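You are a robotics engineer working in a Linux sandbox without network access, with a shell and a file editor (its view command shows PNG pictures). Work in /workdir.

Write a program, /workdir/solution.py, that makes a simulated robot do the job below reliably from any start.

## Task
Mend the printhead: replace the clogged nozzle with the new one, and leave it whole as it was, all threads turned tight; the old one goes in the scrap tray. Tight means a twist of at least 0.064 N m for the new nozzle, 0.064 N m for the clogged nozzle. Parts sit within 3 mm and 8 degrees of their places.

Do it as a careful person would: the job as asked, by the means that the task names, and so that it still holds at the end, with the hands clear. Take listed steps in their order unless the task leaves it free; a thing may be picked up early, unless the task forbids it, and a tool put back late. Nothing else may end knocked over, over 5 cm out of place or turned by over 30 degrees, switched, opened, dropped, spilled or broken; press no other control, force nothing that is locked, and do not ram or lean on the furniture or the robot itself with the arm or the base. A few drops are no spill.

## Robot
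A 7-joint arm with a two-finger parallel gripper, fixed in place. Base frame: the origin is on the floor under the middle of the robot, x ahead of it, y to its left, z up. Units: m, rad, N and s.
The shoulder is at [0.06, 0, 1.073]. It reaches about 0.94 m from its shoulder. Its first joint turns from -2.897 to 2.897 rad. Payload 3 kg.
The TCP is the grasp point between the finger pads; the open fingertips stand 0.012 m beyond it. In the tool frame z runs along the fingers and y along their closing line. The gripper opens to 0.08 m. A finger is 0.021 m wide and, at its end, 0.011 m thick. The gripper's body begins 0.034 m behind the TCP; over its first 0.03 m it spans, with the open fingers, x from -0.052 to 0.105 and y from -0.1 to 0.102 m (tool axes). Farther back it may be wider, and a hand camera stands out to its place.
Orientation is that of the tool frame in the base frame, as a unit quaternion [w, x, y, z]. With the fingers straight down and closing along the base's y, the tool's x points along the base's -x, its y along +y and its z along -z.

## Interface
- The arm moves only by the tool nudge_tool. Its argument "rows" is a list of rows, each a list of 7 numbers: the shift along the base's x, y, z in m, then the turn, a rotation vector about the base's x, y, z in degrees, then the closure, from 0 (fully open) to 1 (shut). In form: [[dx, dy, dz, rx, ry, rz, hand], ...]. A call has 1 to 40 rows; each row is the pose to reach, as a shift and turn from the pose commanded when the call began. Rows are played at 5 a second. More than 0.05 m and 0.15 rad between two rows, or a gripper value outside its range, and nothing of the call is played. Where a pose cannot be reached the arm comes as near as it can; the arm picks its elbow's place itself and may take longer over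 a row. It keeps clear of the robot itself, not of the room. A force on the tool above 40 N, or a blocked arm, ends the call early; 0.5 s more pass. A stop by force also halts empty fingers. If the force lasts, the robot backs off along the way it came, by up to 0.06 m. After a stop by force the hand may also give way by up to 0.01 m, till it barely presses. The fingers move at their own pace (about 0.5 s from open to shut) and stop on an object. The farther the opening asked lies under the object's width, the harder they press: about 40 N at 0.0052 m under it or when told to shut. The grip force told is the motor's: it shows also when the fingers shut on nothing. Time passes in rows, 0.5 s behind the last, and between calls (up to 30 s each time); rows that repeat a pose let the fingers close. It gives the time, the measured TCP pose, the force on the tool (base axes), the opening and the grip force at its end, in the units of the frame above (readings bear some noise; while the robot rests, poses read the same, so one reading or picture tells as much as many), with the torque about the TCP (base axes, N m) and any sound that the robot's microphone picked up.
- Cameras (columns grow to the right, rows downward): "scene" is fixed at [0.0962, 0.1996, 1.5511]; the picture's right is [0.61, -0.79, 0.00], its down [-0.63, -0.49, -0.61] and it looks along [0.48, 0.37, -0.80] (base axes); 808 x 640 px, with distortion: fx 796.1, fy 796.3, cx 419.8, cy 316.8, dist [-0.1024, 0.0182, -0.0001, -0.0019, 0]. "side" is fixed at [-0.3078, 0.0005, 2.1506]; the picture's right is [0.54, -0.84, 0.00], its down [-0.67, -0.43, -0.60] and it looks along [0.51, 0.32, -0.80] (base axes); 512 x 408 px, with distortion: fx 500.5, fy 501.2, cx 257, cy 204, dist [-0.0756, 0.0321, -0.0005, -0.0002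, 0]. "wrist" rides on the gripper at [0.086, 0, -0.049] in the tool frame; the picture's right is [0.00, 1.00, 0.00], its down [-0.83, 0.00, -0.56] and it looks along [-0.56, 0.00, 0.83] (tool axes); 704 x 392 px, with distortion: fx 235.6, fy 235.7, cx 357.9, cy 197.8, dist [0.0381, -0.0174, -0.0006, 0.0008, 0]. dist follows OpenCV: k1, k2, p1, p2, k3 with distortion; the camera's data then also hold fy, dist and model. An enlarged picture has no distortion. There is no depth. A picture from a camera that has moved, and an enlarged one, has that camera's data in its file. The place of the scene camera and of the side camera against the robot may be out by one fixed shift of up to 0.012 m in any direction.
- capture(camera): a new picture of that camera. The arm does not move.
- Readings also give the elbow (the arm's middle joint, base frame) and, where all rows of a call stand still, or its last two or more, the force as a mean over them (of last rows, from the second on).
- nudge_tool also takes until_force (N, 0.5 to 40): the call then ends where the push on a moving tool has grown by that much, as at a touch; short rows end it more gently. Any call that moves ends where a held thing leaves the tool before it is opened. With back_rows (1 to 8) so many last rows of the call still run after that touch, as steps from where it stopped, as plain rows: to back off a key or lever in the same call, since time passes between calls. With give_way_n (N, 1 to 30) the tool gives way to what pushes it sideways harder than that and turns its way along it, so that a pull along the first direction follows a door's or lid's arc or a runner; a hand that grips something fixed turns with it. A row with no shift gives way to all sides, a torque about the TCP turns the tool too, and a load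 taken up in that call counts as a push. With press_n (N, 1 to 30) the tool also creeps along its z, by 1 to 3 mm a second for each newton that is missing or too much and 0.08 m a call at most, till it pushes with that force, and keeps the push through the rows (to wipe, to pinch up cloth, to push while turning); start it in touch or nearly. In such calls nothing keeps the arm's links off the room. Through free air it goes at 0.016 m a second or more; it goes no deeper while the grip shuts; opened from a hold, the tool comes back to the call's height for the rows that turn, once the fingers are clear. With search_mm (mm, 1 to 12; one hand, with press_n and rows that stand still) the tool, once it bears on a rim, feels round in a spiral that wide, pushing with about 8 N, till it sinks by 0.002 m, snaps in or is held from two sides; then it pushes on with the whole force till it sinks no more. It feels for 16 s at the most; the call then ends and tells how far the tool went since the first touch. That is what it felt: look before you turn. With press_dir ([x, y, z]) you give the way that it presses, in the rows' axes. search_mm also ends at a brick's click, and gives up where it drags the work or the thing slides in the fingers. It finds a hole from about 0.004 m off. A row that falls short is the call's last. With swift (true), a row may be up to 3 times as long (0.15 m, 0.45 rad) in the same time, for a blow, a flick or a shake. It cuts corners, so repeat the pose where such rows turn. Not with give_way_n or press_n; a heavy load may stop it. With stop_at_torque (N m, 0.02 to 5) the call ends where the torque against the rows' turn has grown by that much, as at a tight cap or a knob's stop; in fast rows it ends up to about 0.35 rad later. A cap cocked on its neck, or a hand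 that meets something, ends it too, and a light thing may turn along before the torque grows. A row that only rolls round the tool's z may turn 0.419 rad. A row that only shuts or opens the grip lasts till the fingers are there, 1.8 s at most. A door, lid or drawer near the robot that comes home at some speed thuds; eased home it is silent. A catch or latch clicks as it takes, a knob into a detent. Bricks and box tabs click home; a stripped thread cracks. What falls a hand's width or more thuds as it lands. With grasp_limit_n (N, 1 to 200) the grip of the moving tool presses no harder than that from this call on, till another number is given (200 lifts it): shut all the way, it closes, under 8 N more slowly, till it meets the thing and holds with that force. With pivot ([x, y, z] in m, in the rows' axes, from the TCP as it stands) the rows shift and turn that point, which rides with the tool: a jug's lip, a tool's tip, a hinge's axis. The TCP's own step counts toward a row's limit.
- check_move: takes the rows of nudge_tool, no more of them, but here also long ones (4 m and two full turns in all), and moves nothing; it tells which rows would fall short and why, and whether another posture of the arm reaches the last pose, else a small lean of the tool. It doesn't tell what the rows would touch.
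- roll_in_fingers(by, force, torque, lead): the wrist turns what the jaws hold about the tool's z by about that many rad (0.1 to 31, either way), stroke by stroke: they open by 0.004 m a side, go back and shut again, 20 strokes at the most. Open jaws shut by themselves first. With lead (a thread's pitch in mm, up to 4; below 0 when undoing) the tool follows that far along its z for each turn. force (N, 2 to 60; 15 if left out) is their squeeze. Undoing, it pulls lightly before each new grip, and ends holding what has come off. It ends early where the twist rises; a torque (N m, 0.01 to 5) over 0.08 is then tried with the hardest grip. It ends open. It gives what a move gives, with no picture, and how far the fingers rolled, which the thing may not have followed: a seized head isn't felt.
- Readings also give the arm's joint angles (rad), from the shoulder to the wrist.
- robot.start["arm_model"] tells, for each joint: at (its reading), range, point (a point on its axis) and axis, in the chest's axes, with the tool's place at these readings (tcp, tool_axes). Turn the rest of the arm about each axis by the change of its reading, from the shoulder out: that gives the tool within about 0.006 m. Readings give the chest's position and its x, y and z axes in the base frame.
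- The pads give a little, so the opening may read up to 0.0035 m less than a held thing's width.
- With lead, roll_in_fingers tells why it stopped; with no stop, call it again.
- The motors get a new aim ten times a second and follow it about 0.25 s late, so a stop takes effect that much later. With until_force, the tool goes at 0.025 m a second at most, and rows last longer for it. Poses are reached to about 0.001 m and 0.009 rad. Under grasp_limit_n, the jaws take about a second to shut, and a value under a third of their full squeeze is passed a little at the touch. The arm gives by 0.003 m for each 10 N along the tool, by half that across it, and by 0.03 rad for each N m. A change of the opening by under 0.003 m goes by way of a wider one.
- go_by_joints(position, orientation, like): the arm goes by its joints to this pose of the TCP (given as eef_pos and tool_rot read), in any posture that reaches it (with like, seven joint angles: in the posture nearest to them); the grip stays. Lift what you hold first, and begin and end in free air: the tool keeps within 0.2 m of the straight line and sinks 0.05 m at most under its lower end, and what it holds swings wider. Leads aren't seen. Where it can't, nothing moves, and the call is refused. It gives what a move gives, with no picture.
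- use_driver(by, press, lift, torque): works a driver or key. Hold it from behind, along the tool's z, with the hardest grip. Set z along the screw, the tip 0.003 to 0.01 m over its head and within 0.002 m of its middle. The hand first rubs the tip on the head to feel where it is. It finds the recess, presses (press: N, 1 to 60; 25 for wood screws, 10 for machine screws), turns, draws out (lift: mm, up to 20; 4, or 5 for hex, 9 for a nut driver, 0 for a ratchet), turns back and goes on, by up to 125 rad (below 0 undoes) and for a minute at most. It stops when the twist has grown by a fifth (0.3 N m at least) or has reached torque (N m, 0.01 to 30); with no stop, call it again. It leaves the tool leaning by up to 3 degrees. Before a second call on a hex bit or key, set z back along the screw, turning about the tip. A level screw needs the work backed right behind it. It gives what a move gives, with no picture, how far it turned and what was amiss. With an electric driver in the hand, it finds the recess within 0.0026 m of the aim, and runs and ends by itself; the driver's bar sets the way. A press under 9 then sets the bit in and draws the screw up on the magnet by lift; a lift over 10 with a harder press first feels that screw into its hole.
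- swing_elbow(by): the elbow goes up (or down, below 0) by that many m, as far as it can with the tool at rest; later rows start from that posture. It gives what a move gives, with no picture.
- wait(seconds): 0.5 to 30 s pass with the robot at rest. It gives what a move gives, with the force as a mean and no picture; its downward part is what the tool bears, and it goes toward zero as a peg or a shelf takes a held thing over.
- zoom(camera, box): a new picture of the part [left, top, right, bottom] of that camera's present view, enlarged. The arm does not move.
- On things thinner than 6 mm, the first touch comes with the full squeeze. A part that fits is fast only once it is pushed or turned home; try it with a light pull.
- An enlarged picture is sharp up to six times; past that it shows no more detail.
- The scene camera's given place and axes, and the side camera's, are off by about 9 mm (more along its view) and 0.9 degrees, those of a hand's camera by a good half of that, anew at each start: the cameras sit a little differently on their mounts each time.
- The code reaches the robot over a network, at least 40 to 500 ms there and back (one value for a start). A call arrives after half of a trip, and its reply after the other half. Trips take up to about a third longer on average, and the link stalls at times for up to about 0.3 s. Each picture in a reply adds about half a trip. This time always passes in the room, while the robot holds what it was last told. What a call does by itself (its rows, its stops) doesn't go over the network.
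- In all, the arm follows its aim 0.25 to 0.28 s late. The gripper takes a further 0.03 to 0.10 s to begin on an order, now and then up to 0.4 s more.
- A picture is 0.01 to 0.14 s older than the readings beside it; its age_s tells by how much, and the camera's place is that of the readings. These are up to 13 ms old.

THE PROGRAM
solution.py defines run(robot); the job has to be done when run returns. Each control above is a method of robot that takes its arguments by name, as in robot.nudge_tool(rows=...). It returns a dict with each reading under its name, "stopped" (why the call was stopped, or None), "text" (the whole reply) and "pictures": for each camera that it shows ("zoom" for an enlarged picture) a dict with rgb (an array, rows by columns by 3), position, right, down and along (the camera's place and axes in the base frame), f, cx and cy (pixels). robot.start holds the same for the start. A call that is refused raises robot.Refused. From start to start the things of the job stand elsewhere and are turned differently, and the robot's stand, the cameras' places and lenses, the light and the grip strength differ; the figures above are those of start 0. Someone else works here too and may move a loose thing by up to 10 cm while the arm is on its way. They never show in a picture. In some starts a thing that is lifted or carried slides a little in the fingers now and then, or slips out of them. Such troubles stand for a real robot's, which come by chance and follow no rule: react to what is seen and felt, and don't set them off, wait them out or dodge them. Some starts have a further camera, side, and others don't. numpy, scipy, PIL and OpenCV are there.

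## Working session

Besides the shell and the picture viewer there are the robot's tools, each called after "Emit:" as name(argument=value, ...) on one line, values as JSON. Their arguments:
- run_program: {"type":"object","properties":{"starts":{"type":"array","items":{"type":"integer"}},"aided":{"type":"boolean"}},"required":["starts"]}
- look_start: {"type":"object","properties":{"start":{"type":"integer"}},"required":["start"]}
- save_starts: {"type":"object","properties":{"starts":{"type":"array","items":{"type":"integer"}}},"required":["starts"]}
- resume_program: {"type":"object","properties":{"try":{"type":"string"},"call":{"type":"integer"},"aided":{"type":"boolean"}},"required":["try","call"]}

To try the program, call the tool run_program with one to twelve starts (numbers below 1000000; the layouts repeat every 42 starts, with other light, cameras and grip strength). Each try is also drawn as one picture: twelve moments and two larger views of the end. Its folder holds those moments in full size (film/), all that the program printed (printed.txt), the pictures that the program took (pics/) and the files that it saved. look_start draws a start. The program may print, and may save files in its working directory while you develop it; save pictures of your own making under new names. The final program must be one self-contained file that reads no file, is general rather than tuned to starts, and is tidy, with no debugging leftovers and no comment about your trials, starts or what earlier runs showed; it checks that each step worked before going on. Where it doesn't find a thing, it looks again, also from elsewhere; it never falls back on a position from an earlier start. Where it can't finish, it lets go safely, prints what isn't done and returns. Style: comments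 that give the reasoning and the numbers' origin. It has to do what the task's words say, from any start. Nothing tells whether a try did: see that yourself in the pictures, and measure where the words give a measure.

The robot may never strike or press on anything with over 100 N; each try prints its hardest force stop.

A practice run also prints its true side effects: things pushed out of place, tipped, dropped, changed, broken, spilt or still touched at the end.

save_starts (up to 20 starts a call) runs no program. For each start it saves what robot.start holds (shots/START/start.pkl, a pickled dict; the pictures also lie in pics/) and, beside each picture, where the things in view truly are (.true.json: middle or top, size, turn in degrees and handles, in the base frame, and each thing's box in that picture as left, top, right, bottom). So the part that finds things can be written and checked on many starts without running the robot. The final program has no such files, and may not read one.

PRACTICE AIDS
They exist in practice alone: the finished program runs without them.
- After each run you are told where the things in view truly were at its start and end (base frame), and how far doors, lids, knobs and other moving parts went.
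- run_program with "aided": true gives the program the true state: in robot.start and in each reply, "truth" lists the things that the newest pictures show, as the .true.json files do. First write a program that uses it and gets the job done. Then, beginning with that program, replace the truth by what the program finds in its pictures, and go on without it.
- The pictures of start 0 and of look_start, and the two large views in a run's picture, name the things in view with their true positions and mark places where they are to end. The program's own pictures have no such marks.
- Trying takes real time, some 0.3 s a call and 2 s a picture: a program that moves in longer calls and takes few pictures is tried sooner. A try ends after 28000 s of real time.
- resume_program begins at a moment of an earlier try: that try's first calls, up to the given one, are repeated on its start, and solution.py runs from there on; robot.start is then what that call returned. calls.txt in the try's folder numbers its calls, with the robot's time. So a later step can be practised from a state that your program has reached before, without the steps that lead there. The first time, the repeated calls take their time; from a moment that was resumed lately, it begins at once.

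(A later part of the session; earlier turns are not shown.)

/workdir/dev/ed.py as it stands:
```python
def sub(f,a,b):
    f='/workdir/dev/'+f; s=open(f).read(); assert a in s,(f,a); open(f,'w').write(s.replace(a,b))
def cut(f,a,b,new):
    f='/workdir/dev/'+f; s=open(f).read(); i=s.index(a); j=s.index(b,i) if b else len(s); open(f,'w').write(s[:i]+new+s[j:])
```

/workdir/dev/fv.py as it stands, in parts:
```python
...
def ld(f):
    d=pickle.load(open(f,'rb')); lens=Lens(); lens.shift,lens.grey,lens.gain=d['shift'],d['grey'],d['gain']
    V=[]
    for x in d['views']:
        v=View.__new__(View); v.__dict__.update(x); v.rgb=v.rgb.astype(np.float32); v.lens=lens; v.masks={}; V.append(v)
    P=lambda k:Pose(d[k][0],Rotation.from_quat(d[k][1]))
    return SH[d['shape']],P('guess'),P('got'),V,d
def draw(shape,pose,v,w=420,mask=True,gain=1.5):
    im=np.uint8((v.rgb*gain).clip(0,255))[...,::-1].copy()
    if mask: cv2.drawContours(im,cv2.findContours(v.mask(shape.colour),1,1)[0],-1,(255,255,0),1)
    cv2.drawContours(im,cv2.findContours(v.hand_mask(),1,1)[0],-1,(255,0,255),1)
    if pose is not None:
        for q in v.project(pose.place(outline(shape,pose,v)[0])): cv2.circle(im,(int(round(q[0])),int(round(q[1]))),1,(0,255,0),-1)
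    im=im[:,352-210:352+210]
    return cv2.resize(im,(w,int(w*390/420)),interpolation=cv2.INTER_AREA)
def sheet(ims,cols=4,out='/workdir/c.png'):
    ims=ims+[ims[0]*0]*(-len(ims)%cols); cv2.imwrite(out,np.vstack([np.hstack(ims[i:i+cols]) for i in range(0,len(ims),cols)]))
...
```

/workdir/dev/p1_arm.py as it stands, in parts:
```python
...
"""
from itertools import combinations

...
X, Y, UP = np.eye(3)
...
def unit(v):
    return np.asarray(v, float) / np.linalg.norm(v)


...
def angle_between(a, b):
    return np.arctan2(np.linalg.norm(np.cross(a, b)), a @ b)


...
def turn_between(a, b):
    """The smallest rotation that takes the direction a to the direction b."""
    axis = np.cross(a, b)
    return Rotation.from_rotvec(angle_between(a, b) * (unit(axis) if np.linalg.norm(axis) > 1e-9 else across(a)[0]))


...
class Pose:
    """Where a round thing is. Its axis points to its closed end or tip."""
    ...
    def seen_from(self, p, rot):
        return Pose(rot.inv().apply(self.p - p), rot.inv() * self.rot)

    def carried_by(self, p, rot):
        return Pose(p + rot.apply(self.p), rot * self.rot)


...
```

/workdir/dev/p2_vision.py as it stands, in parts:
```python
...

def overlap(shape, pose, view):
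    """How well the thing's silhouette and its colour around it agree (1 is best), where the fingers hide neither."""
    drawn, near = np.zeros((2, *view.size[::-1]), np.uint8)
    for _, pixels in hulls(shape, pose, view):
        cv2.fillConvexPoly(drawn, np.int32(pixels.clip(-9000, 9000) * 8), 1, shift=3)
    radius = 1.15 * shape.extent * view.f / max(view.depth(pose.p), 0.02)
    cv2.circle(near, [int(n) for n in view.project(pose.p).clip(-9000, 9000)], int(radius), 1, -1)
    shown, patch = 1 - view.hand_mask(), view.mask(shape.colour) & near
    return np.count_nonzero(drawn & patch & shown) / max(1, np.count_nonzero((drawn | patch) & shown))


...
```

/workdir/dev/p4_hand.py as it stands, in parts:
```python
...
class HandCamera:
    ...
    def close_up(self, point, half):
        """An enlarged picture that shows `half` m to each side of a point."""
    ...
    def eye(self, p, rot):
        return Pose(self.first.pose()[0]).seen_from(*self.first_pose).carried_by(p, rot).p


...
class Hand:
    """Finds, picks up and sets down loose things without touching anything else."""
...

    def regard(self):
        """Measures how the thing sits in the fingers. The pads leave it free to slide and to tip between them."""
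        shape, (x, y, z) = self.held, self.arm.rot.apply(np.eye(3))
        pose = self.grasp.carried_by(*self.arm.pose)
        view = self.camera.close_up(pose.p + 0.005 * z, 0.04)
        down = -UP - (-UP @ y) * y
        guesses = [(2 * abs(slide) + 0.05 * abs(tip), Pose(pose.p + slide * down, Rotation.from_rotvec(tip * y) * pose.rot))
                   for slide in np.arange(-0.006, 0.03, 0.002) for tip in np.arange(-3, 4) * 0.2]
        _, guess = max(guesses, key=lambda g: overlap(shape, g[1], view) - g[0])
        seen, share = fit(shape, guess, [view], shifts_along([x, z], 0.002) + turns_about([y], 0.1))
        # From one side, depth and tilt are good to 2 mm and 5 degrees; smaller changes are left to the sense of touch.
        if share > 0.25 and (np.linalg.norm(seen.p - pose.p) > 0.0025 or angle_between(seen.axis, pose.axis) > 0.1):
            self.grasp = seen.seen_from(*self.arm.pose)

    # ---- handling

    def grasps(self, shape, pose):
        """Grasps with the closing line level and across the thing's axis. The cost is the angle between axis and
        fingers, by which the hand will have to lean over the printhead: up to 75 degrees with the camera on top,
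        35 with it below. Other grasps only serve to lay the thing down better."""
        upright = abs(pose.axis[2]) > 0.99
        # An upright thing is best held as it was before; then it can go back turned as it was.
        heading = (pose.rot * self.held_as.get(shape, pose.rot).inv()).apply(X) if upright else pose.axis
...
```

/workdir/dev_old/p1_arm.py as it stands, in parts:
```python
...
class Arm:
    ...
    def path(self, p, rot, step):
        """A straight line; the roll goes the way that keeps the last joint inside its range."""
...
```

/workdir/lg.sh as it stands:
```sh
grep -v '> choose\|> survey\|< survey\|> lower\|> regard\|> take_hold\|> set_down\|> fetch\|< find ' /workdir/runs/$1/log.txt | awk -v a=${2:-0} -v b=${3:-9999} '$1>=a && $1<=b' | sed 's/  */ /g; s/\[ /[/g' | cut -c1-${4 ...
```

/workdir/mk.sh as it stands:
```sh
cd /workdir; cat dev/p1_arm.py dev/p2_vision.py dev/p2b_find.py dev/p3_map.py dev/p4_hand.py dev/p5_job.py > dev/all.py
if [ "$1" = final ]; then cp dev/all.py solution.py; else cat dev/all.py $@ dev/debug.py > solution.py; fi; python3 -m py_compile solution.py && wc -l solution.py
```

```bash
cd /workdir && for r in 021_start14 021_start15; do grep -A3 "> regard" runs/$r/log.txt | grep -v "^--" | sed 's/  */ /g; s/\[ /[/g' | cut -c1-230; done; python3 - <<'E'
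exec(open('/workdir/dev/fv.py').read().split("if __name__")[0])
ims=[]
for n in (34,37,55,58,110,113,168,171):
    s,g,p,V,d=ld(f'/workdir/runs/021_start15/fit{n:03d}.pkl'); ims+=[draw(s,p,v) for v in V]
sheet(ims)
E
```

```text
 32 62 > regard
 33 62 fit cover 1 P([279.2 506. 871.5] ax[-0.001 -0.048 0.999]) 0.31
 33 62 grasp P([-0.2 0. -0.2] ax[-0.006 0. -1. ]) tilt -0.3 world P([279.2 506.2 871.1] ax[0.006 -0. 1. ]) ([0.279, 0.506, 0.871], 'tilt', 0, 'yaw', 0.0)
 33 62 > park
 35 67 > regard
 36 67 fit cover 1 P([166.3 418.7 815.4] ax[-0.013 -0.047 0.999]) 0.33
 36 67 grasp P([-0.2 0. -0.2] ax[-0.006 0. -1. ]) tilt -0.3 world P([166.4 419.1 814.8] ax[-0.004 0.005 1. ]) ([0.167, 0.419, 0.815], 'tilt', 0, 'yaw', -1.0)
 36 67 > set_down [166.1 418.9 740. ] z[0. 0.01 -1. ]x[-0.17 -0.98 -0.01]
 53 171 > regard
 54 171 ~ clogged nozzle [0.28, 0.506, 0.821] -> [0.279, 0.506, 0.85] tilt 0
 54 171 fit clogged nozzle 1 P([272. 498.6 847.8] ax[-0.01 -0.007 1. ]) 0.54
 54 171 grasp P([-10.3 0. 16.3] ax[-0.018 0.002 -1. ]) tilt -1.0 world P([272. 498.6 847.8] ax[-0.01 -0.007 1. ]) ([0.279, 0.506, 0.85], 'tilt', 0, 'yaw', -32.0)
 56 179 > regard
 57 179 fit clogged nozzle 1 P([140.9 585.5 831.3] ax[-0.024 0.497 0.867]) 0.47
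 57 179 grasp P([-3.3 0. 10.4] ax[0.001 0.002 -1. ]) tilt 0.1 world P([140.9 585.5 831.3] ax[-0.024 0.497 0.867]) ([0.141, 0.58, 0.83], 'tilt', 30, 'yaw', -165.0)
 58 179 > set_down [140.1 575.4 744. ] z[0.02 -0.5 -0.87]x[0.04 -0.87 0.5 ]
106 263 > regard
107 263 fit new nozzle 1 P([376.8 612.6 817.5] ax[0. 0.059 0.998]) 0.56
107 263 grasp P([-0.3 0. 4.7] ax[0.006 -0.003 -1. ]) tilt 0.3 world P([376.8 612.9 817.2] ax[0. 0. 1.]) ([0.377, 0.613, 0.811], 'tilt', 0, 'yaw', 34.0)
107 263 > mount
109 266 > regard
110 266 fit new nozzle 1 P([279.3 506. 869.2] ax[0.043 0.07 0.997]) 0.56
110 266 grasp P([-0.3 0. 4.7] ax[0.006 -0.003 -1. ]) tilt 0.3 world P([279.5 506.5 868.8] ax[0.003 0. 1. ]) ([0.28, 0.507, 0.863], 'tilt', 0, 'yaw', 4.0)
111 267 ~ new nozzle [0.28, 0.507, 0.863] -> [0.281, 0.506, 0.844] tilt 0
165 445 > regard
166 445 fit cover 1 P([167.2 417.3 811.3] ax[-0.035 -0.025 0.999]) 0.33
166 445 grasp P([0.4 0. 0.1] ax[0.005 -0.003 -1. ]) tilt 0.3 world P([167.7 417.6 810.5] ax[0. -0. 1.]) ([0.167, 0.418, 0.811], 'tilt', 1, 'yaw', -2.0)
166 445 > mount
168 448 > regard
169 448 fit cover 1 P([278.5 507.5 885. ] ax[-0.017 -0.009 1. ]) 0.32
169 448 grasp P([0.4 0. 0.1] ax[0.005 -0.003 -1. ]) tilt 0.3 world P([278.4 507.4 884.7] ax[-0.004 0.001 1. ]) ([0.279, 0.507, 0.885], 'tilt', 1, 'yaw', 0.0)
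170 449 ~ heater cover [0.279, 0.507, 0.885] -> [0.279, 0.506, 0.864] tilt 0
 33 76 > regard
 34 76 fit cover 1 P([806.4 124.9 870.5] ax[0.078 0.011 0.997]) 0.39
 34 76 grasp P([-3. -0. 1.1] ax[-0.081 0.004 -0.997]) tilt -4.7 world P([806.4 124.9 870.5] ax[0.078 0.011 0.997]) ([0.804, 0.125, 0.872], 'tilt', 0, 'yaw', -45.0)
 34 76 > park
 36 82 > regard
 37 82 fit cover 1 P([813.5 -16.6 815. ] ax[0.014 -0.007 1. ]) 0.44
 37 82 grasp P([-3. -0. 1.1] ax[-0.081 0.004 -0.997]) tilt -4.7 world P([813.7 -16.7 814.8] ax[0.001 0.003 1. ]) ([0.812, -0.015, 0.816], 'tilt', 5, 'yaw', -95.0)
 37 82 > set_down [815.2 -16.5 740.3] z[0.06 -0.05 -1. ]x[-0.76 0.64 -0.08]
 54 194 > regard
 55 194 ~ clogged nozzle [0.803, 0.124, 0.821] -> [0.803, 0.124, 0.852] tilt 1
 55 194 fit clogged nozzle 1 P([801.4 124.8 857.5] ax[0.111 -0.029 0.993]) 0.44
 55 194 grasp P([-1.6 0. 8. ] ax[0.117 0.012 -0.993]) tilt 6.7 world P([801.4 124.8 857.5] ax[0.111 -0.029 0.993]) ([0.803, 0.124, 0.852], 'tilt', 1, 'yaw', -63.0)
 57 205 > regard
 58 205 fit clogged nozzle 1 P([777.7 249.5 822.9] ax[-0.363 0.054 0.93 ]) 0.52
 58 205 grasp P([-1.6 0. 8. ] ax[0.117 0.012 -0.993]) tilt 6.7 world P([776.7 249.6 823.2] ax[-0.446 0.065 0.893]) ([0.777, 0.25, 0.818], 'tilt', 21, 'yaw', 121.0)
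 59 205 > set_down [786.6 247.2 744.3] z[0.34 -0.04 -0.94]x[-0.93 0.12 -0.34]
109 311 > regard
110 311 fit new nozzle 1 P([881. 36.3 818.5] ax[0.089 -0.154 0.984]) 0.47
110 311 grasp P([0.7 0. 4. ] ax[0.502 0.001 -0.865]) tilt 30.1 world P([881. 36.3 818.5] ax[0.089 -0.154 0.984]) ([0.881, 0.037, 0.811], 'tilt', 1, 'yaw', 147.0)
110 311 > mount
112 315 > regard
113 315 fit new nozzle 1 P([802.5 123.9 870. ] ax[0. -0.02 1. ]) 0.44
113 315 grasp P([0.7 0. 4. ] ax[0.502 0.001 -0.865]) tilt 30.1 world P([802.5 124.1 869.7] ax[0. 0.003 1. ]) ([0.803, 0.123, 0.863], 'tilt', 10, 'yaw', 117.0)
114 317 ~ new nozzle [0.803, 0.123, 0.863] -> [0.803, 0.125, 0.842] tilt 10
167 512 > regard
168 512 fit cover 1 P([817.1 -16.5 809.7] ax[0.058 -0.082 0.995]) 0.5
168 512 grasp P([-1.3 -0. 0.6] ax[-0.096 -0. -0.995]) tilt -5.5 world P([817.1 -16.5 809.7] ax[0.058 -0.082 0.995]) ([0.816, -0.015, 0.81], 'tilt', 0, 'yaw', -95.0)
168 512 > mount
170 517 > regard
171 517 fit cover 1 P([804.5 125.6 885.6] ax[-0.019 0.003 1. ]) 0.5
171 517 grasp P([-1.3 -0. 0.6] ax[-0.096 -0. -0.995]) tilt -5.5 world P([804.2 125.6 885.9] ax[-0. 0.001 1. ]) ([0.803, 0.126, 0.886], 'tilt', 6, 'yaw', -45.0)
172 519 ~ heater cover [0.803, 0.126, 0.886] -> [0.8, 0.124, 0.865] tilt 6
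```

View /workdir/c.png

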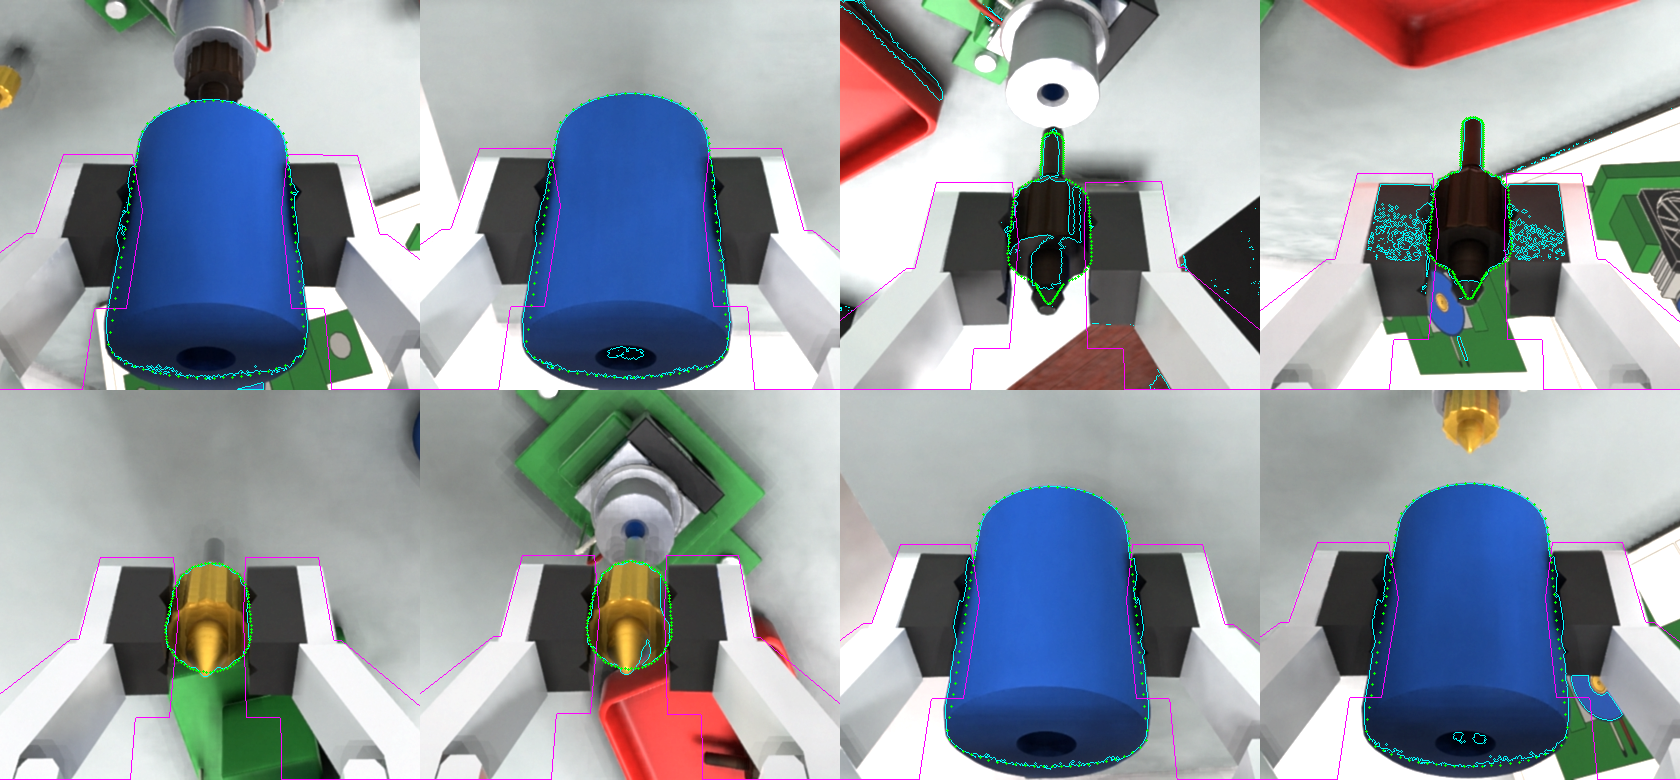

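```bash
cd /workdir && cat > dev/t_reg.py <<'E'
exec(open('/workdir/dev/fv.py').read().split("if __name__")[0])
import glob,re,os
def cases():
    for run in sorted(glob.glob('/workdir/runs/01[6-9]*')+glob.glob('/workdir/runs/02*')):
        if not os.path.exists(run+'/log.txt'): continue
        L=open(run+'/log.txt').read().split('\n'); grasp=None
        for i,l in enumerate(L):
            if '> take_hold' in l:
                m=re.search(r'grasp P\(\[(.*?)\] ax\[(.*?)\]',L[i+1])
                if m: grasp=(np.array(m[1].split(),float)/1e3,np.array(m[2].split(),float))
            if '> regard' in l and grasp is not None:
                for k in L[i+1:i+5]:
                    if ' fit ' in k:
                        f=f'{run}/fit{int(k.split()[0]):03d}.pkl'
                        if os.path.exists(f):
                            s,g,p,V,d=ld(f); tp,q,op=d['tool']; rot=Rotation.from_quat([*q[1:],q[0]])
                            yield os.path.basename(run)+':'+k.split()[0],s,Pose(grasp[0],turn_between(UP,grasp[1])).carried_by(np.array(tp),rot),rot,V[0],d['truth']
                        break
if __name__=='__main__':
  for name,s,pose,rot,view,tr in cases():
    x,y,z=rot.apply(np.eye(3)); down=-UP+(UP@y)*y
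    o0=overlap(s,pose,view)
    sl=np.arange(-0.006,0.03,0.002)
    o1=[overlap(s,Pose(pose.p+a*down,pose.rot),view) for a in sl]
    o2={(a,t):overlap(s,Pose(pose.p+a*down,Rotation.from_rotvec(t*y)*pose.rot),view) for a in sl for t in np.arange(-3,4)*0.2}
    b=max(o2,key=o2.get)
    c=np.array(tr[0])-pose.p if tr else np.zeros(3)
    print(f"{name:18s} {s.name[:7]:7s} o0 {o0:.2f} slide {sl[np.argmax(o1)]*1e3:3.0f} {max(o1):.2f} both {b[0]*1e3:3.0f} {np.degrees(b[1]):3.0f} {o2[b]:.2f} truth dz {c[2]*1e3:.0f} dxy {np.hypot(*c[:2])*1e3:.0f}")
E
sh mk.sh >/dev/null; python3 dev/t_reg.py
```

```text
016_start0:34      cover   o0 0.96 slide   0 0.96 both   2 -11 0.97 truth dz -1 dxy 1
016_start0:55      clogged o0 0.60 slide  -6 0.84 both  -6   0 0.84 truth dz -2 dxy 1
016_start0:110     new noz o0 0.87 slide  -2 0.93 both  -2   0 0.93 truth dz -6 dxy 0
016_start0:113     new noz o0 0.87 slide  -2 0.91 both  -2   0 0.91 truth dz -6 dxy 0
016_start0:226     cover   o0 0.95 slide   0 0.95 both   0   0 0.95 truth dz 2 dxy 0
016_start0:229     cover   o0 0.97 slide   4 0.98 both   4   0 0.98 truth dz 0 dxy 0
016_start0:263     cover   o0 0.93 slide   2 0.93 both   4 -11 0.96 truth dz -1 dxy 1
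016_start0:266     cover   o0 0.92 slide   2 0.92 both   4 -11 0.95 truth dz -1 dxy 1
016_start0:300     cover   o0 0.92 slide   0 0.92 both   0  11 0.92 truth dz -2 dxy 0
016_start0:303     cover   o0 0.93 slide   0 0.93 both   0   0 0.93 truth dz -3 dxy 1
016_start0:337     cover   o0 0.84 slide  -2 0.84 both   2  11 0.85 truth dz -1 dxy 1
016_start1:36      cover   o0 0.97 slide   0 0.97 both   0   0 0.97 truth dz -0 dxy 0
016_start1:56      clogged o0 0.68 slide  -4 0.89 both  -4   0 0.89 truth dz -2 dxy 1
017_start0:36      cover   o0 0.90 slide   2 0.96 both   4 -11 0.97 truth dz -4 dxy 1
017_start0:54      clogged o0 0.65 slide  -6 0.85 both  -6   0 0.85 truth dz -3 dxy 0
017_start0:107     new noz o0 0.94 slide   0 0.94 both   0  11 0.96 truth dz -6 dxy 1
017_start0:110     new noz o0 0.94 slide   0 0.94 both   0  11 0.95 truth dz -7 dxy 0
017_start0:170     cover   o0 0.98 slide   0 0.98 both   0   0 0.98 truth dz -1 dxy 0
017_start0:173     cover   o0 0.98 slide   0 0.98 both   0   0 0.98 truth dz -1 dxy 1
017_start1:36      cover   o0 0.98 slide   0 0.98 both   0   0 0.98 truth dz 0 dxy 0
017_start1:56      clogged o0 0.67 slide  -4 0.88 both  -4   0 0.88 truth dz -1 dxy 0
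017_start1:142     new noz o0 0.87 slide   0 0.87 both   0  11 0.89 truth dz -5 dxy 0
017_start1:145     new noz o0 0.86 slide   0 0.86 both   0  11 0.87 truth dz -5 dxy 0
018_start1:34      cover   o0 0.96 slide   0 0.96 both   0   0 0.96 truth dz 0 dxy 0
018_start1:54      clogged o0 0.88 slide   0 0.88 both   0   0 0.88 truth dz -7 dxy 1
018_start1:109     new noz o0 0.93 slide   0 0.93 both   0  11 0.95 truth dz -6 dxy 1
018_start1:112     new noz o0 0.88 slide   0 0.88 both   0  11 0.89 truth dz -6 dxy 0
018_start1:165     cover   o0 0.96 slide   0 0.96 both  -2  11 0.96 truth dz 0 dxy 0
018_start1:168     cover   o0 0.96 slide   0 0.96 both   0   0 0.96 truth dz 0 dxy 0
018_start10:36     cover   o0 0.97 slide   0 0.97 both   0   0 0.97 truth dz -0 dxy 0
018_start10:56     clogged o0 0.85 slide   0 0.85 both   0   0 0.85 truth dz -6 dxy 1
018_start10:111    new noz o0 0.93 slide   0 0.93 both   0  11 0.94 truth dz -6 dxy 0
018_start10:114    new noz o0 0.95 slide   0 0.95 both   0  11 0.95 truth dz -5 dxy 1
018_start10:170    cover   o0 0.97 slide   0 0.97 both   0   0 0.97 truth dz 1 dxy 0
018_start10:173    cover   o0 0.97 slide   0 0.97 both   0   0 0.97 truth dz 1 dxy 1
018_start2:36      cover   o0 0.97 slide   0 0.97 both   0   0 0.97 truth dz 1 dxy 0
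018_start2:56      clogged o0 0.88 slide   0 0.88 both   0   0 0.88 truth dz -6 dxy 1
018_start2:111     new noz o0 0.93 slide   0 0.93 both   0   0 0.93 truth dz -5 dxy 1
018_start2:114     new noz o0 0.95 slide   0 0.95 both   0   0 0.95 truth dz -6 dxy 1
018_start2:167     cover   o0 0.97 slide   0 0.97 both   0   0 0.97 truth dz 1 dxy 0
018_start2:170     cover   o0 0.95 slide   2 0.96 both   2 -11 0.96 truth dz 0 dxy 0
018_start3:33      cover   o0 0.98 slide   0 0.98 both   0   0 0.98 truth dz -1 dxy 1
018_start3:53      clogged o0 0.88 slide   0 0.88 both   0 -11 0.88 truth dz -7 dxy 0
018_start3:108     new noz o0 0.97 slide   0 0.97 both   0   0 0.97 truth dz -7 dxy 1
018_start3:111     new noz o0 0.96 slide   0 0.96 both   0   0 0.96 truth dz -7 dxy 1
018_start3:165     cover   o0 0.98 slide   0 0.98 both   0   0 0.98 truth dz -0 dxy 0
018_start3:168     cover   o0 0.97 slide   0 0.97 both   0   0 0.97 truth dz -1 dxy 0
018_start5:34      cover   o0 0.99 slide   0 0.99 both   0   0 0.99 truth dz -0 dxy 0
018_start5:53      clogged o0 0.87 slide  -2 0.88 both  -2 -11 0.88 truth dz -5 dxy 0
018_start5:60      clogged o0 0.87 slide  -2 0.88 both  -2 -11 0.88 truth dz -5 dxy 1
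018_start5:67      clogged o0 0.91 slide   0 0.91 both   0   0 0.91 truth dz -6 dxy 1
018_start5:74      clogged o0 0.91 slide   0 0.91 both   0   0 0.91 truth dz -6 dxy 0
018_start5:129     new noz o0 0.94 slide   0 0.94 both   0 -11 0.94 truth dz -1 dxy 6
018_start5:132     new noz o0 0.93 slide   0 0.93 both   0   0 0.93 truth dz -2 dxy 6
018_start5:166     new noz o0 0.92 slide   0 0.92 both   0   0 0.92 truth dz -0 dxy 6
018_start5:169     new noz o0 0.61 slide   0 0.61 both  -2  11 0.62 truth dz -6 dxy 1
018_start5:223     cover   o0 0.98 slide   0 0.98 both   0 -11 0.99 truth dz -0 dxy 0
018_start5:226     cover   o0 0.98 slide   0 0.98 both   0 -11 0.99 truth dz 0 dxy 1
018_start6:34      cover   o0 0.98 slide   0 0.98 both   0   0 0.98 truth dz -1 dxy 1
018_start6:54      clogged o0 0.86 slide   0 0.86 both   0 -11 0.87 truth dz -6 dxy 0
018_start6:109     new noz o0 0.94 slide   0 0.94 both   0  11 0.96 truth dz -5 dxy 0
018_start6:112     new noz o0 0.94 slide   0 0.94 both   0  11 0.95 truth dz -6 dxy 0
018_start6:168     cover   o0 0.97 slide   0 0.97 both   0   0 0.97 truth dz 1 dxy 1
018_start6:171     cover   o0 0.97 slide   0 0.97 both   0   0 0.97 truth dz 1 dxy 1
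019_start14:34     cover   o0 0.97 slide   0 0.97 both   0   0 0.97 truth dz -1 dxy 1
019_start16:34     cover   o0 0.97 slide   0 0.97 both   0   0 0.97 truth dz 1 dxy 0
019_start16:54     clogged o0 0.84 slide  -2 0.86 both  -2 -11 0.87 truth dz -5 dxy 0
019_start16:109    new noz o0 0.92 slide   0 0.92 both   0   0 0.92 truth dz -6 dxy 0
019_start16:112    new noz o0 0.92 slide   0 0.92 both   0   0 0.92 truth dz -6 dxy 1
019_start16:164    cover   o0 0.97 slide   0 0.97 both   0   0 0.97 truth dz 1 dxy 0
019_start16:167    cover   o0 0.97 slide   0 0.97 both   0   0 0.97 truth dz 1 dxy 0
019_start19:36     cover   o0 0.98 slide   0 0.98 both   0   0 0.98 truth dz 1 dxy 1
019_start19:56     clogged o0 0.84 slide   0 0.84 both   0 -11 0.85 truth dz -6 dxy 0
019_start19:111    new noz o0 0.95 slide   0 0.95 both   0   0 0.95 truth dz -5 dxy 0
019_start19:114    new noz o0 0.96 slide   0 0.96 both   0   0 0.96 truth dz -6 dxy 1
019_start19:165    cover   o0 0.98 slide   0 0.98 both   0   0 0.98 truth dz 1 dxy 0
019_start19:168    cover   o0 0.98 slide   0 0.98 both   0   0 0.98 truth dz 0 dxy 0
019_start25:36     cover   o0 0.97 slide   0 0.97 both   0   0 0.97 truth dz 0 dxy 0
019_start25:56     clogged o0 0.87 slide   0 0.87 both   0   0 0.87 truth dz -7 dxy 1
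019_start25:108    new noz o0 0.93 slide   0 0.93 both   0 -11 0.96 truth dz -6 dxy 0
019_start25:111    new noz o0 0.89 slide   0 0.89 both   0 -11 0.90 truth dz -6 dxy 0
019_start25:164    cover   o0 0.98 slide   0 0.98 both   0   0 0.98 truth dz -1 dxy 0
019_start25:167    cover   o0 0.98 slide   0 0.98 both   0   0 0.98 truth dz -0 dxy 1
021_start14:33     cover   o0 0.98 slide   0 0.98 both   2 -11 0.98 truth dz -0 dxy 0
021_start14:36     cover   o0 0.98 slide   0 0.98 both   0   0 0.98 truth dz 0 dxy 1
021_start14:54     clogged o0 0.62 slide   4 0.63 both   2 -11 0.66 truth dz -6 dxy 0
021_start14:57     clogged o0 0.87 slide   0 0.87 both   2 -11 0.87 truth dz -5 dxy 4
021_start14:107    new noz o0 0.96 slide   0 0.96 both   0   0 0.96 truth dz -6 dxy 0
021_start14:110    new noz o0 0.93 slide   0 0.93 both   0  11 0.93 truth dz -6 dxy 1
021_start14:166    cover   o0 0.98 slide   0 0.98 both   0   0 0.98 truth dz 0 dxy 1
021_start14:169    cover   o0 0.98 slide   0 0.98 both   0   0 0.98 truth dz 0 dxy 1
021_start15:34     cover   o0 0.94 slide   2 0.95 both   0  11 0.95 truth dz 0 dxy 0
021_start15:37     cover   o0 0.93 slide   2 0.94 both   8 -34 0.95 truth dz 0 dxy 0
021_start15:55     clogged o0 0.64 slide   0 0.64 both   0 -11 0.66 truth dz -5 dxy 0
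021_start15:58     clogged o0 0.82 slide  -2 0.87 both  -2 -11 0.88 truth dz -4 dxy 1
021_start15:110    new noz o0 0.94 slide   0 0.94 both   0 -11 0.96 truth dz -7 dxy 0
021_start15:113    new noz o0 0.90 slide   0 0.90 both   0 -11 0.92 truth dz -6 dxy 1
021_start15:168    cover   o0 0.95 slide   2 0.96 both   0  11 0.96 truth dz -0 dxy 1
021_start15:171    cover   o0 0.94 slide   2 0.95 both   0  11 0.96 truth dz -1 dxy 0
```

```bash
cd /workdir && python3 - <<'E'
exec(open('dev/ed.py').read())
cut('p4_hand.py','    def regard(self):','    # ---- handling','''    def regard(self):
        """Measures how the thing sits in the fingers. The pads leave it free to slide and to tip between them."""
        shape, (_, y, z) = self.held, self.arm.rot.apply(np.eye(3))
        pose = self.grasp.carried_by(*self.arm.pose)
        view = self.camera.close_up(pose.p + 0.005 * z, 0.04)
        down = unit(-UP + y[2] * y)

        def worth(change):
            # Seen from one side, shade alone lets a wrong pose gain up to 0.06. So a change has to gain more
            # than that, and more again if it isn't a plain slide downward. The rest is left to the sense of touch.
            slide, aside, tip = change
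            doubt = 0.06 * any(change) + 0.04 * (bool(aside) + bool(tip)) + 2 * np.hypot(slide, aside) + 0.05 * abs(tip)
            return overlap(shape, changed(*change), view) - doubt

        def changed(slide, aside, tip):
            return Pose(pose.p + slide * down + aside * np.cross(y, down), Rotation.from_rotvec(tip * y) * pose.rot)

        if overlap(shape, pose, view) < 0.9:
            changes = product(np.arange(-4, 15) * 0.002, np.arange(-2, 3) * 0.003, np.arange(-3, 4) * 0.25)
            self.grasp = changed(*max(changes, key=worth)).seen_from(*self.arm.pose)

''')
sub('p1_arm.py','from itertools import combinations','from itertools import combinations, product')
E
sh mk.sh; cat > dev/t_reg2.py <<'E'
__name__='x'
exec(open('/workdir/dev/t_reg.py').read())
class A: pass
def reg(s,pose,rot,view):
    h=Hand.__new__(Hand); h.arm=A(); h.arm.rot=rot; h.arm.p=np.zeros(3); h.arm.pose=(h.arm.p,rot); h.held=s; h.grasp=pose.seen_from(*h.arm.pose)
    h.camera=A(); h.camera.close_up=lambda *a:view
    h.regard(); return h.grasp.carried_by(*h.arm.pose)
for name,s,pose,rot,view,tr in cases():
    if not name.startswith(('021','018_start5')): continue
    y=rot.apply(Y); out=[]
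    t=time.time()
    for sl,asd,tip in ((0,0,0),(0.004,0,0),(0.009,0,0),(0.019,0,0),(0,0.005,0),(0.003,0,0.5)):
        down=unit(-UP+y[2]*y)
        g=reg(s,Pose(pose.p-sl*down-asd*np.cross(y,down),Rotation.from_rotvec(-tip*y)*pose.rot),rot,view)
        out.append(f"{np.linalg.norm(g.p-pose.p)*1e3:4.1f}/{np.degrees(angle_between(g.axis,pose.axis)):2.0f}")
    print(f"{name:16s} {s.name[:5]}",*out,f"{time.time()-t:.1f}s")
E
python3 dev/t_reg2.py; sh lg.sh 019_start15 20 45 200
```

```text
1537 solution.py
018_start5:34    cover  0.0/ 0  4.0/ 0  9.0/ 0 19.0/ 0  5.0/ 0  3.0/29 0.5s
018_start5:53    clogg  0.0/ 0  2.0/ 0  1.0/ 0  1.0/ 0  5.0/ 0  1.0/ 0 5.8s
018_start5:60    clogg  0.0/ 0  2.0/ 0  1.0/ 0  1.0/ 0  5.0/ 0  1.0/ 0 5.8s
018_start5:67    clogg  0.0/ 0  0.0/ 0  1.0/ 0  1.0/ 0  6.4/ 0  1.0/ 0 5.1s
018_start5:74    clogg  0.0/ 0  0.0/ 0  1.0/ 0  1.0/ 0  6.4/ 0  1.0/ 0 4.9s
018_start5:129   new n  0.0/ 0  0.0/ 0  1.0/ 0  1.0/ 0  7.8/ 0  1.0/29 3.7s
018_start5:132   new n  0.0/ 0  0.0/ 0  1.0/ 0  1.0/ 0  7.8/ 0  1.0/29 3.7s
018_start5:166   new n  0.0/ 0  0.0/ 0  3.2/ 0  3.2/ 0  5.4/ 0  1.0/14 4.1s
018_start5:169   new n  0.0/ 0  4.0/ 0  1.0/ 0  1.0/ 0  4.1/ 0  3.0/29 4.8s
018_start5:223   cover  0.0/ 0  4.0/ 0  9.0/ 0 19.0/ 0  5.0/ 0  3.0/29 0.6s
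018_start5:226   cover  0.0/ 0  4.0/ 0  9.0/ 0 19.0/ 0  5.0/ 0  3.0/29 0.6s
021_start14:33   cover  0.0/ 0  4.0/ 0  9.0/ 0 19.0/ 0  5.0/ 0  5.0/29 0.7s
021_start14:36   cover  0.0/ 0  4.0/ 0  9.0/ 0 19.0/ 0  5.0/ 0  5.0/29 0.6s
021_start14:54   clogg  0.0/ 0  8.5/ 0  7.8/ 0  7.8/ 0  7.8/ 0  1.0/29 5.9s
021_start14:57   clogg  0.0/ 0  0.0/ 0  1.0/ 0  1.0/ 0 11.2/ 0  1.0/29 5.8s
021_start14:107  new n  0.0/ 0  0.0/ 0  1.0/ 0  1.0/ 0  5.4/ 0  1.0/29 3.8s
021_start14:110  new n  0.0/ 0  0.0/ 0  1.0/ 0  1.0/ 0  5.4/ 0  1.0/29 3.7s
021_start14:166  cover  0.0/ 0  4.0/ 0  9.0/ 0 19.0/ 0  5.0/ 0  5.0/29 0.5s
021_start14:169  cover  0.0/ 0  4.0/ 0  9.0/ 0 19.0/ 0  5.0/ 0  5.0/29 0.5s
021_start15:34   cover  0.0/ 0  2.0/ 0  1.0/ 0  1.0/ 0  6.4/ 0  7.0/29 3.1s
021_start15:37   cover  0.0/ 0  2.0/ 0  1.0/ 0  1.0/ 0  6.4/ 0  7.0/29 3.3s
021_start15:55   clogg  0.0/ 0  4.0/ 0  1.0/ 0  1.0/ 0  5.0/ 0  3.0/29 5.3s
021_start15:58   clogg  0.0/ 0  2.0/ 0  1.0/ 0  1.0/ 0  5.0/ 0  1.0/29 4.6s
021_start15:110  new n  0.0/ 0  0.0/ 0  1.0/ 0  1.0/ 0  7.8/ 0  1.0/14 3.1s
021_start15:113  new n  0.0/ 0  0.0/ 0  1.0/ 0  1.0/ 0  9.4/ 0  3.0/29 4.0s
021_start15:168  cover  0.0/ 0  2.0/ 0  1.0/ 0  1.0/ 0  7.8/ 0  7.0/29 3.2s
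021_start15:171  cover  0.0/ 0  2.0/ 0  1.0/ 0  1.0/ 0  6.4/ 0  7.0/29 3.1s
 21 47 fit cover 6 P([803.2 124.5 818.3] ax[0. 0. 1.]) 0.86
 21 47 < find_printhead True
 21 47 > take_cover_off
 21 47 > reach_over cover 0.0000
 22 47 < choose ([803.2 124.5 825.3], z[0. 0. -1.]x[-0.99 -0.17 0. ])
 28 64 . nudge {'until_force': 3.5} -> [0.8034, 0.125, 0.8252] F [-0.9, 0.3, 0.4] op 0.052 | 
 28 64 < lower -0.0001
 31 68 . nudge {'grasp_limit_n': 20} -> [0.8029, 0.1244, 0.8254] F [-0.9, -0.2, -0.3] op 0.032 | 
 31 68 grasp P([-0.3 0. 7.1] ax[-0.004 0.002 -1. ]) tilt -0.2 world P([803.2 124.5 818.3] ax[0. 0. 1.]) ([0.803, 0.124, 0.818], 'tilt', 0, 'yaw', -45.0)
 32 73 ~ heater cover [0.803, 0.124, 0.818] -> [0.803, 0.124, 0.849] tilt 1
 32 73 . nudge {} -> [0.8028, 0.1238, 0.8753] F [0.5, 0.1, 0.1] op 0.0318 pop | 
 32 73 > park
 33 73 < choose ([806. -16.3 767. ], z[0. -0. -1.]x[-0.77 0.64 -0. ])
 34 76 ~ heater cover [0.803, 0.124, 0.849] -> [0.798, 0.116, 0.839] tilt 29
 34 76 . nudge {} -> [0.8044, 0.0586, 0.883] F [-0.2, -1.4, 0.3] op 0.0 | stopped in row 7: the held thing left the tool; the commande
 34 76 ! park Setback('the cover is not in the fingers as it should be')
 34 76 ! take_cover_off Setback('the cover is not in the fingers as it should be')
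 36 80 . nudge {'until_force': 15} -> [0.8035, 0.0595, 0.9232] F [0.0, 0.4, -0.1] op 0.0338 | 
 36 80 > take_cover_off
 36 80 > on_printhead cover
 41 88 fit cover 2 P([801.7 121.6 840.6] ax[-0.051 -0.043 0.998]) 0.19
 41 88 < take_cover_off True
 41 88 > unscrew
 41 88 > reach_over clogged nozzle
 42 88 < choose ([803.2 124.5 834.3], z[0. 0. -1.]x[-0.99 -0.17 0. ])
 44 96 ~ heater cover [0.798, 0.116, 0.839] -> [0.801, 0.116, 0.837] tilt 25
```

```bash
cd /workdir && cat > /tmp/t.py <<'E'
__name__='x'
exec(open('/workdir/dev/t_reg.py').read())
ims=[]
for name,s,pose,rot,view,tr in cases():
    if name in ('021_start14:33','021_start15:34','018_start5:34'):
        print(name,[round(overlap(s,Pose(pose.p+a*UP,pose.rot),view),2) for a in (-0.019,-0.009,-0.004,0,0.004,0.009,0.019)])
        ims+=[draw(s,Pose(pose.p+a*UP,pose.rot),view) for a in (0,0.019)]
sheet(ims,cols=6)
E
python3 /tmp/t.py
```

```text
018_start5:34 [np.float64(0.75), np.float64(0.88), np.float64(0.93), np.float64(0.99), np.float64(0.96), np.float64(0.93), np.float64(0.92)]
021_start14:33 [np.float64(0.75), np.float64(0.87), np.float64(0.93), np.float64(0.98), np.float64(0.94), np.float64(0.92), np.float64(0.92)]
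021_start15:34 [np.float64(0.73), np.float64(0.87), np.float64(0.93), np.float64(0.94), np.float64(0.87), np.float64(0.83), np.float64(0.81)]
```

View /workdir/c.png

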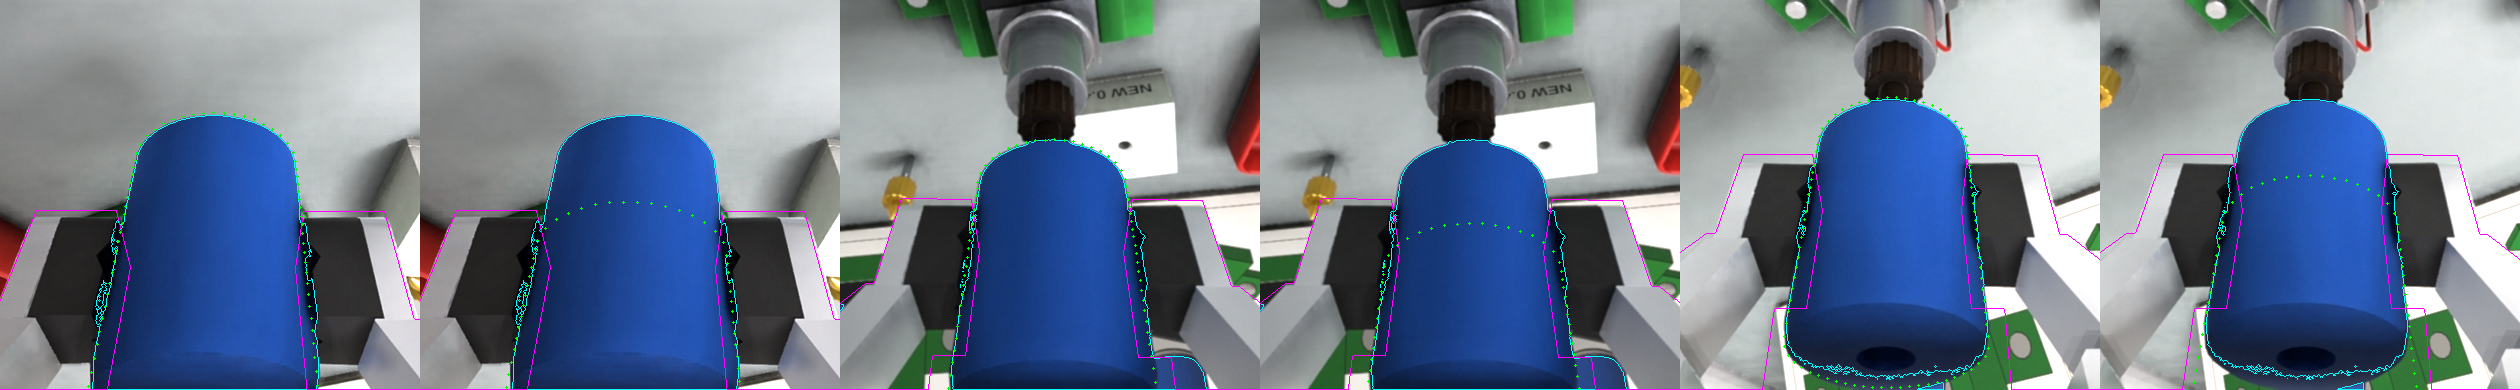

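```bash
cd /workdir && python3 - <<'E'
exec(open('dev/ed.py').read())
sub('p2_vision.py','def overlap(shape, pose, view):','def overlap(shape, pose, view, around=0.0):')
sub('p2_vision.py','radius = 1.15 * shape.extent * view.f','radius = (1.15 * shape.extent + around) * view.f')
cut('p4_hand.py','        def worth(change):','    # ---- handling','''        def changed(slide, aside, tip):
            return Pose(pose.p + slide * down + aside * np.cross(y, down), Rotation.from_rotvec(tip * y) * pose.rot)

        def worth(change):
            # Seen from one side, shade alone lets a wrong pose gain up to 0.05. So a change has to gain more
            # than that, and more again if it isn't a plain slide downward. The rest is left to the sense of touch.
            slide, aside, tip = change
            doubt = 0.05 * (any(change) + bool(aside) + bool(tip)) + np.hypot(slide, aside) + 0.05 * abs(tip)
            return overlap(shape, changed(*change), view, around=0.02) - doubt

        if worth((0, 0, 0)) < 0.93:
            changes = product(np.arange(-4, 15) * 0.002, np.arange(-1, 2) * 0.005, np.arange(-2, 3) * 0.35)
            self.grasp = changed(*max(changes, key=worth)).seen_from(*self.arm.pose)

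''')
E
sh mk.sh; sed -i "s/if not name.startswith(('021','018_start5')): continue/if not name.startswith(('021','018_start5','019_start16','019_start25','018_start6')): continue/" dev/t_reg2.py; python3 dev/t_reg2.py
```

```text
1537 solution.py
018_start5:34    cover  0.0/ 0  4.0/ 0  1.0/ 0  1.0/ 0  5.0/ 0  5.0/29 0.7s
018_start5:53    clogg  0.0/ 0  2.0/ 0  1.0/ 0  1.0/ 0  5.0/ 0  1.0/ 9 1.7s
018_start5:60    clogg  0.0/ 0  2.0/ 0  1.0/ 0  1.0/ 0  5.0/ 0  1.0/ 9 1.7s
018_start5:67    clogg  0.0/ 0  0.0/ 0  1.0/ 0  1.0/ 0  6.4/ 0  1.0/ 9 1.7s
018_start5:74    clogg  0.0/ 0  0.0/ 0  1.0/ 0  1.0/ 0  6.4/ 0  1.0/ 9 1.9s
018_start5:129   new n  0.0/ 0  0.0/ 0  1.0/ 0  1.0/ 0  7.8/ 0  1.0/29 1.2s
018_start5:132   new n  0.0/ 0  0.0/ 0  1.0/ 0  1.0/ 0  7.8/ 0  1.0/29 1.3s
018_start5:166   new n  0.0/ 0  0.0/ 0  1.0/ 0  1.0/ 0  5.4/ 0  1.0/11 1.4s
018_start5:169   new n  0.0/ 0  4.0/ 0  1.0/ 0  1.0/ 0  0.0/ 0 25.5/29 1.5s
018_start5:223   cover  0.0/ 0  4.0/ 0  1.0/ 0  1.0/ 0  5.0/ 0  3.0/29 0.6s
018_start5:226   cover  0.0/ 0  4.0/ 0  1.0/ 0  1.0/ 0  5.0/ 0  3.0/29 0.6s
018_start6:34    cover  0.0/ 0  0.0/ 0  1.0/ 0  1.0/ 0  5.4/ 0  1.0/ 9 1.0s
018_start6:54    clogg  0.0/ 0  2.0/ 0  1.0/ 0  1.0/ 0  5.4/ 0  1.0/29 1.6s
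018_start6:109   new n  0.0/ 0  0.0/ 0  1.0/ 0  1.0/ 0  5.4/ 0  1.0/29 1.2s
018_start6:112   new n  0.0/ 0  0.0/ 0  1.0/ 0  1.0/ 0  5.4/ 0  1.0/29 1.3s
018_start6:168   cover  0.0/ 0  2.0/ 0  1.0/ 0  1.0/ 0  5.0/ 0  1.0/ 9 1.0s
018_start6:171   cover  0.0/ 0  0.0/ 0  1.0/ 0  1.0/ 0  5.0/ 0  5.1/29 1.0s
019_start16:34   cover  0.0/ 0  0.0/ 0  1.0/ 0  1.0/ 0  5.4/ 0  1.0/ 9 1.0s
019_start16:54   clogg  0.0/ 0  2.0/ 0  1.0/ 0  1.0/ 0  5.4/ 0  1.0/29 1.9s
019_start16:109  new n  0.0/ 0  0.0/ 0  1.0/ 0  1.0/ 0  5.0/ 0  1.0/29 1.7s
019_start16:112  new n  0.0/ 0  0.0/ 0  1.0/ 0  1.0/ 0  5.0/ 0  1.0/29 1.7s
019_start16:164  cover  0.0/ 0  0.0/ 0  1.0/ 0  1.0/ 0  5.0/ 0  1.0/ 9 1.0s
019_start16:167  cover  0.0/ 0  0.0/ 0  1.0/ 0  1.0/ 0  5.0/ 0  1.0/ 9 1.0s
019_start25:36   cover  0.0/ 0  0.0/ 0  1.0/ 0  1.0/ 0  5.4/ 0  1.0/ 9 1.0s
019_start25:56   clogg  0.0/ 0  0.0/ 0  1.0/ 0  1.0/ 0  6.4/ 0  1.0/29 1.8s
019_start25:108  new n  0.0/ 0  0.0/ 0  1.0/ 0  1.0/ 0  9.4/ 0  3.0/29 1.2s
019_start25:111  new n  0.0/ 0  0.0/ 0  1.0/ 0  1.0/ 0  9.4/ 0  3.0/29 1.4s
019_start25:164  cover  0.0/ 0  0.0/ 0  1.0/ 0  1.0/ 0  5.4/ 0  1.0/ 9 0.9s
019_start25:167  cover  0.0/ 0  0.0/ 0  1.0/ 0  1.0/ 0  5.4/ 0  1.0/ 9 0.9s
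021_start14:33   cover  0.0/ 0  4.0/ 0  1.0/ 0  1.0/ 0  5.0/ 0  5.0/29 0.9s
021_start14:36   cover  0.0/ 0  4.0/ 0  1.0/ 0  1.0/ 0  5.0/ 0  3.0/29 0.6s
021_start14:54   clogg  0.0/ 0  4.0/ 0  3.0/ 0  3.0/ 0  7.8/ 0  1.0/29 1.6s
021_start14:57   clogg  0.0/ 0  0.0/ 0  1.0/ 0  1.0/ 0 11.2/ 0  1.0/29 1.6s
021_start14:107  new n  0.0/ 0  0.0/ 0  1.0/ 0  1.0/ 0  5.4/ 0  1.0/ 9 1.1s
021_start14:110  new n  0.0/ 0  0.0/ 0  1.0/ 0  1.0/ 0  5.4/ 0  1.0/ 9 1.4s
021_start14:166  cover  0.0/ 0  4.0/ 0  1.0/ 0  1.0/ 0  5.0/ 0  3.0/29 0.6s
021_start14:169  cover  0.0/ 0  4.0/ 0  1.0/ 0  1.0/ 0  5.0/ 0  3.0/29 0.8s
021_start15:34   cover  0.0/ 0  2.0/ 0  1.0/ 0  1.0/ 0  6.4/ 0  3.0/29 0.9s
021_start15:37   cover  0.0/ 0  0.0/ 0  1.0/ 0  1.0/ 0  5.4/ 0  3.0/29 1.1s
021_start15:55   clogg  0.0/ 0  4.0/ 0  1.0/ 0  1.0/ 0  5.0/ 0  3.0/29 1.6s
021_start15:58   clogg  2.0/ 0  2.0/ 0  1.0/ 0  1.0/ 0  5.0/ 0  1.0/29 1.8s
021_start15:110  new n  0.0/ 0  0.0/ 0  1.0/ 0  1.0/ 0  7.8/ 0  8.6/29 1.2s
021_start15:113  new n  0.0/ 0  0.0/ 0  1.0/ 0  1.0/ 0  9.4/ 0  3.0/29 1.4s
021_start15:168  cover  0.0/ 0  0.0/ 0  1.0/ 0  1.0/ 0  6.4/ 0  3.0/29 0.9s
021_start15:171  cover  0.0/ 0  2.0/ 0  1.0/ 0  1.0/ 0  5.4/ 0  3.0/29 0.9s
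```

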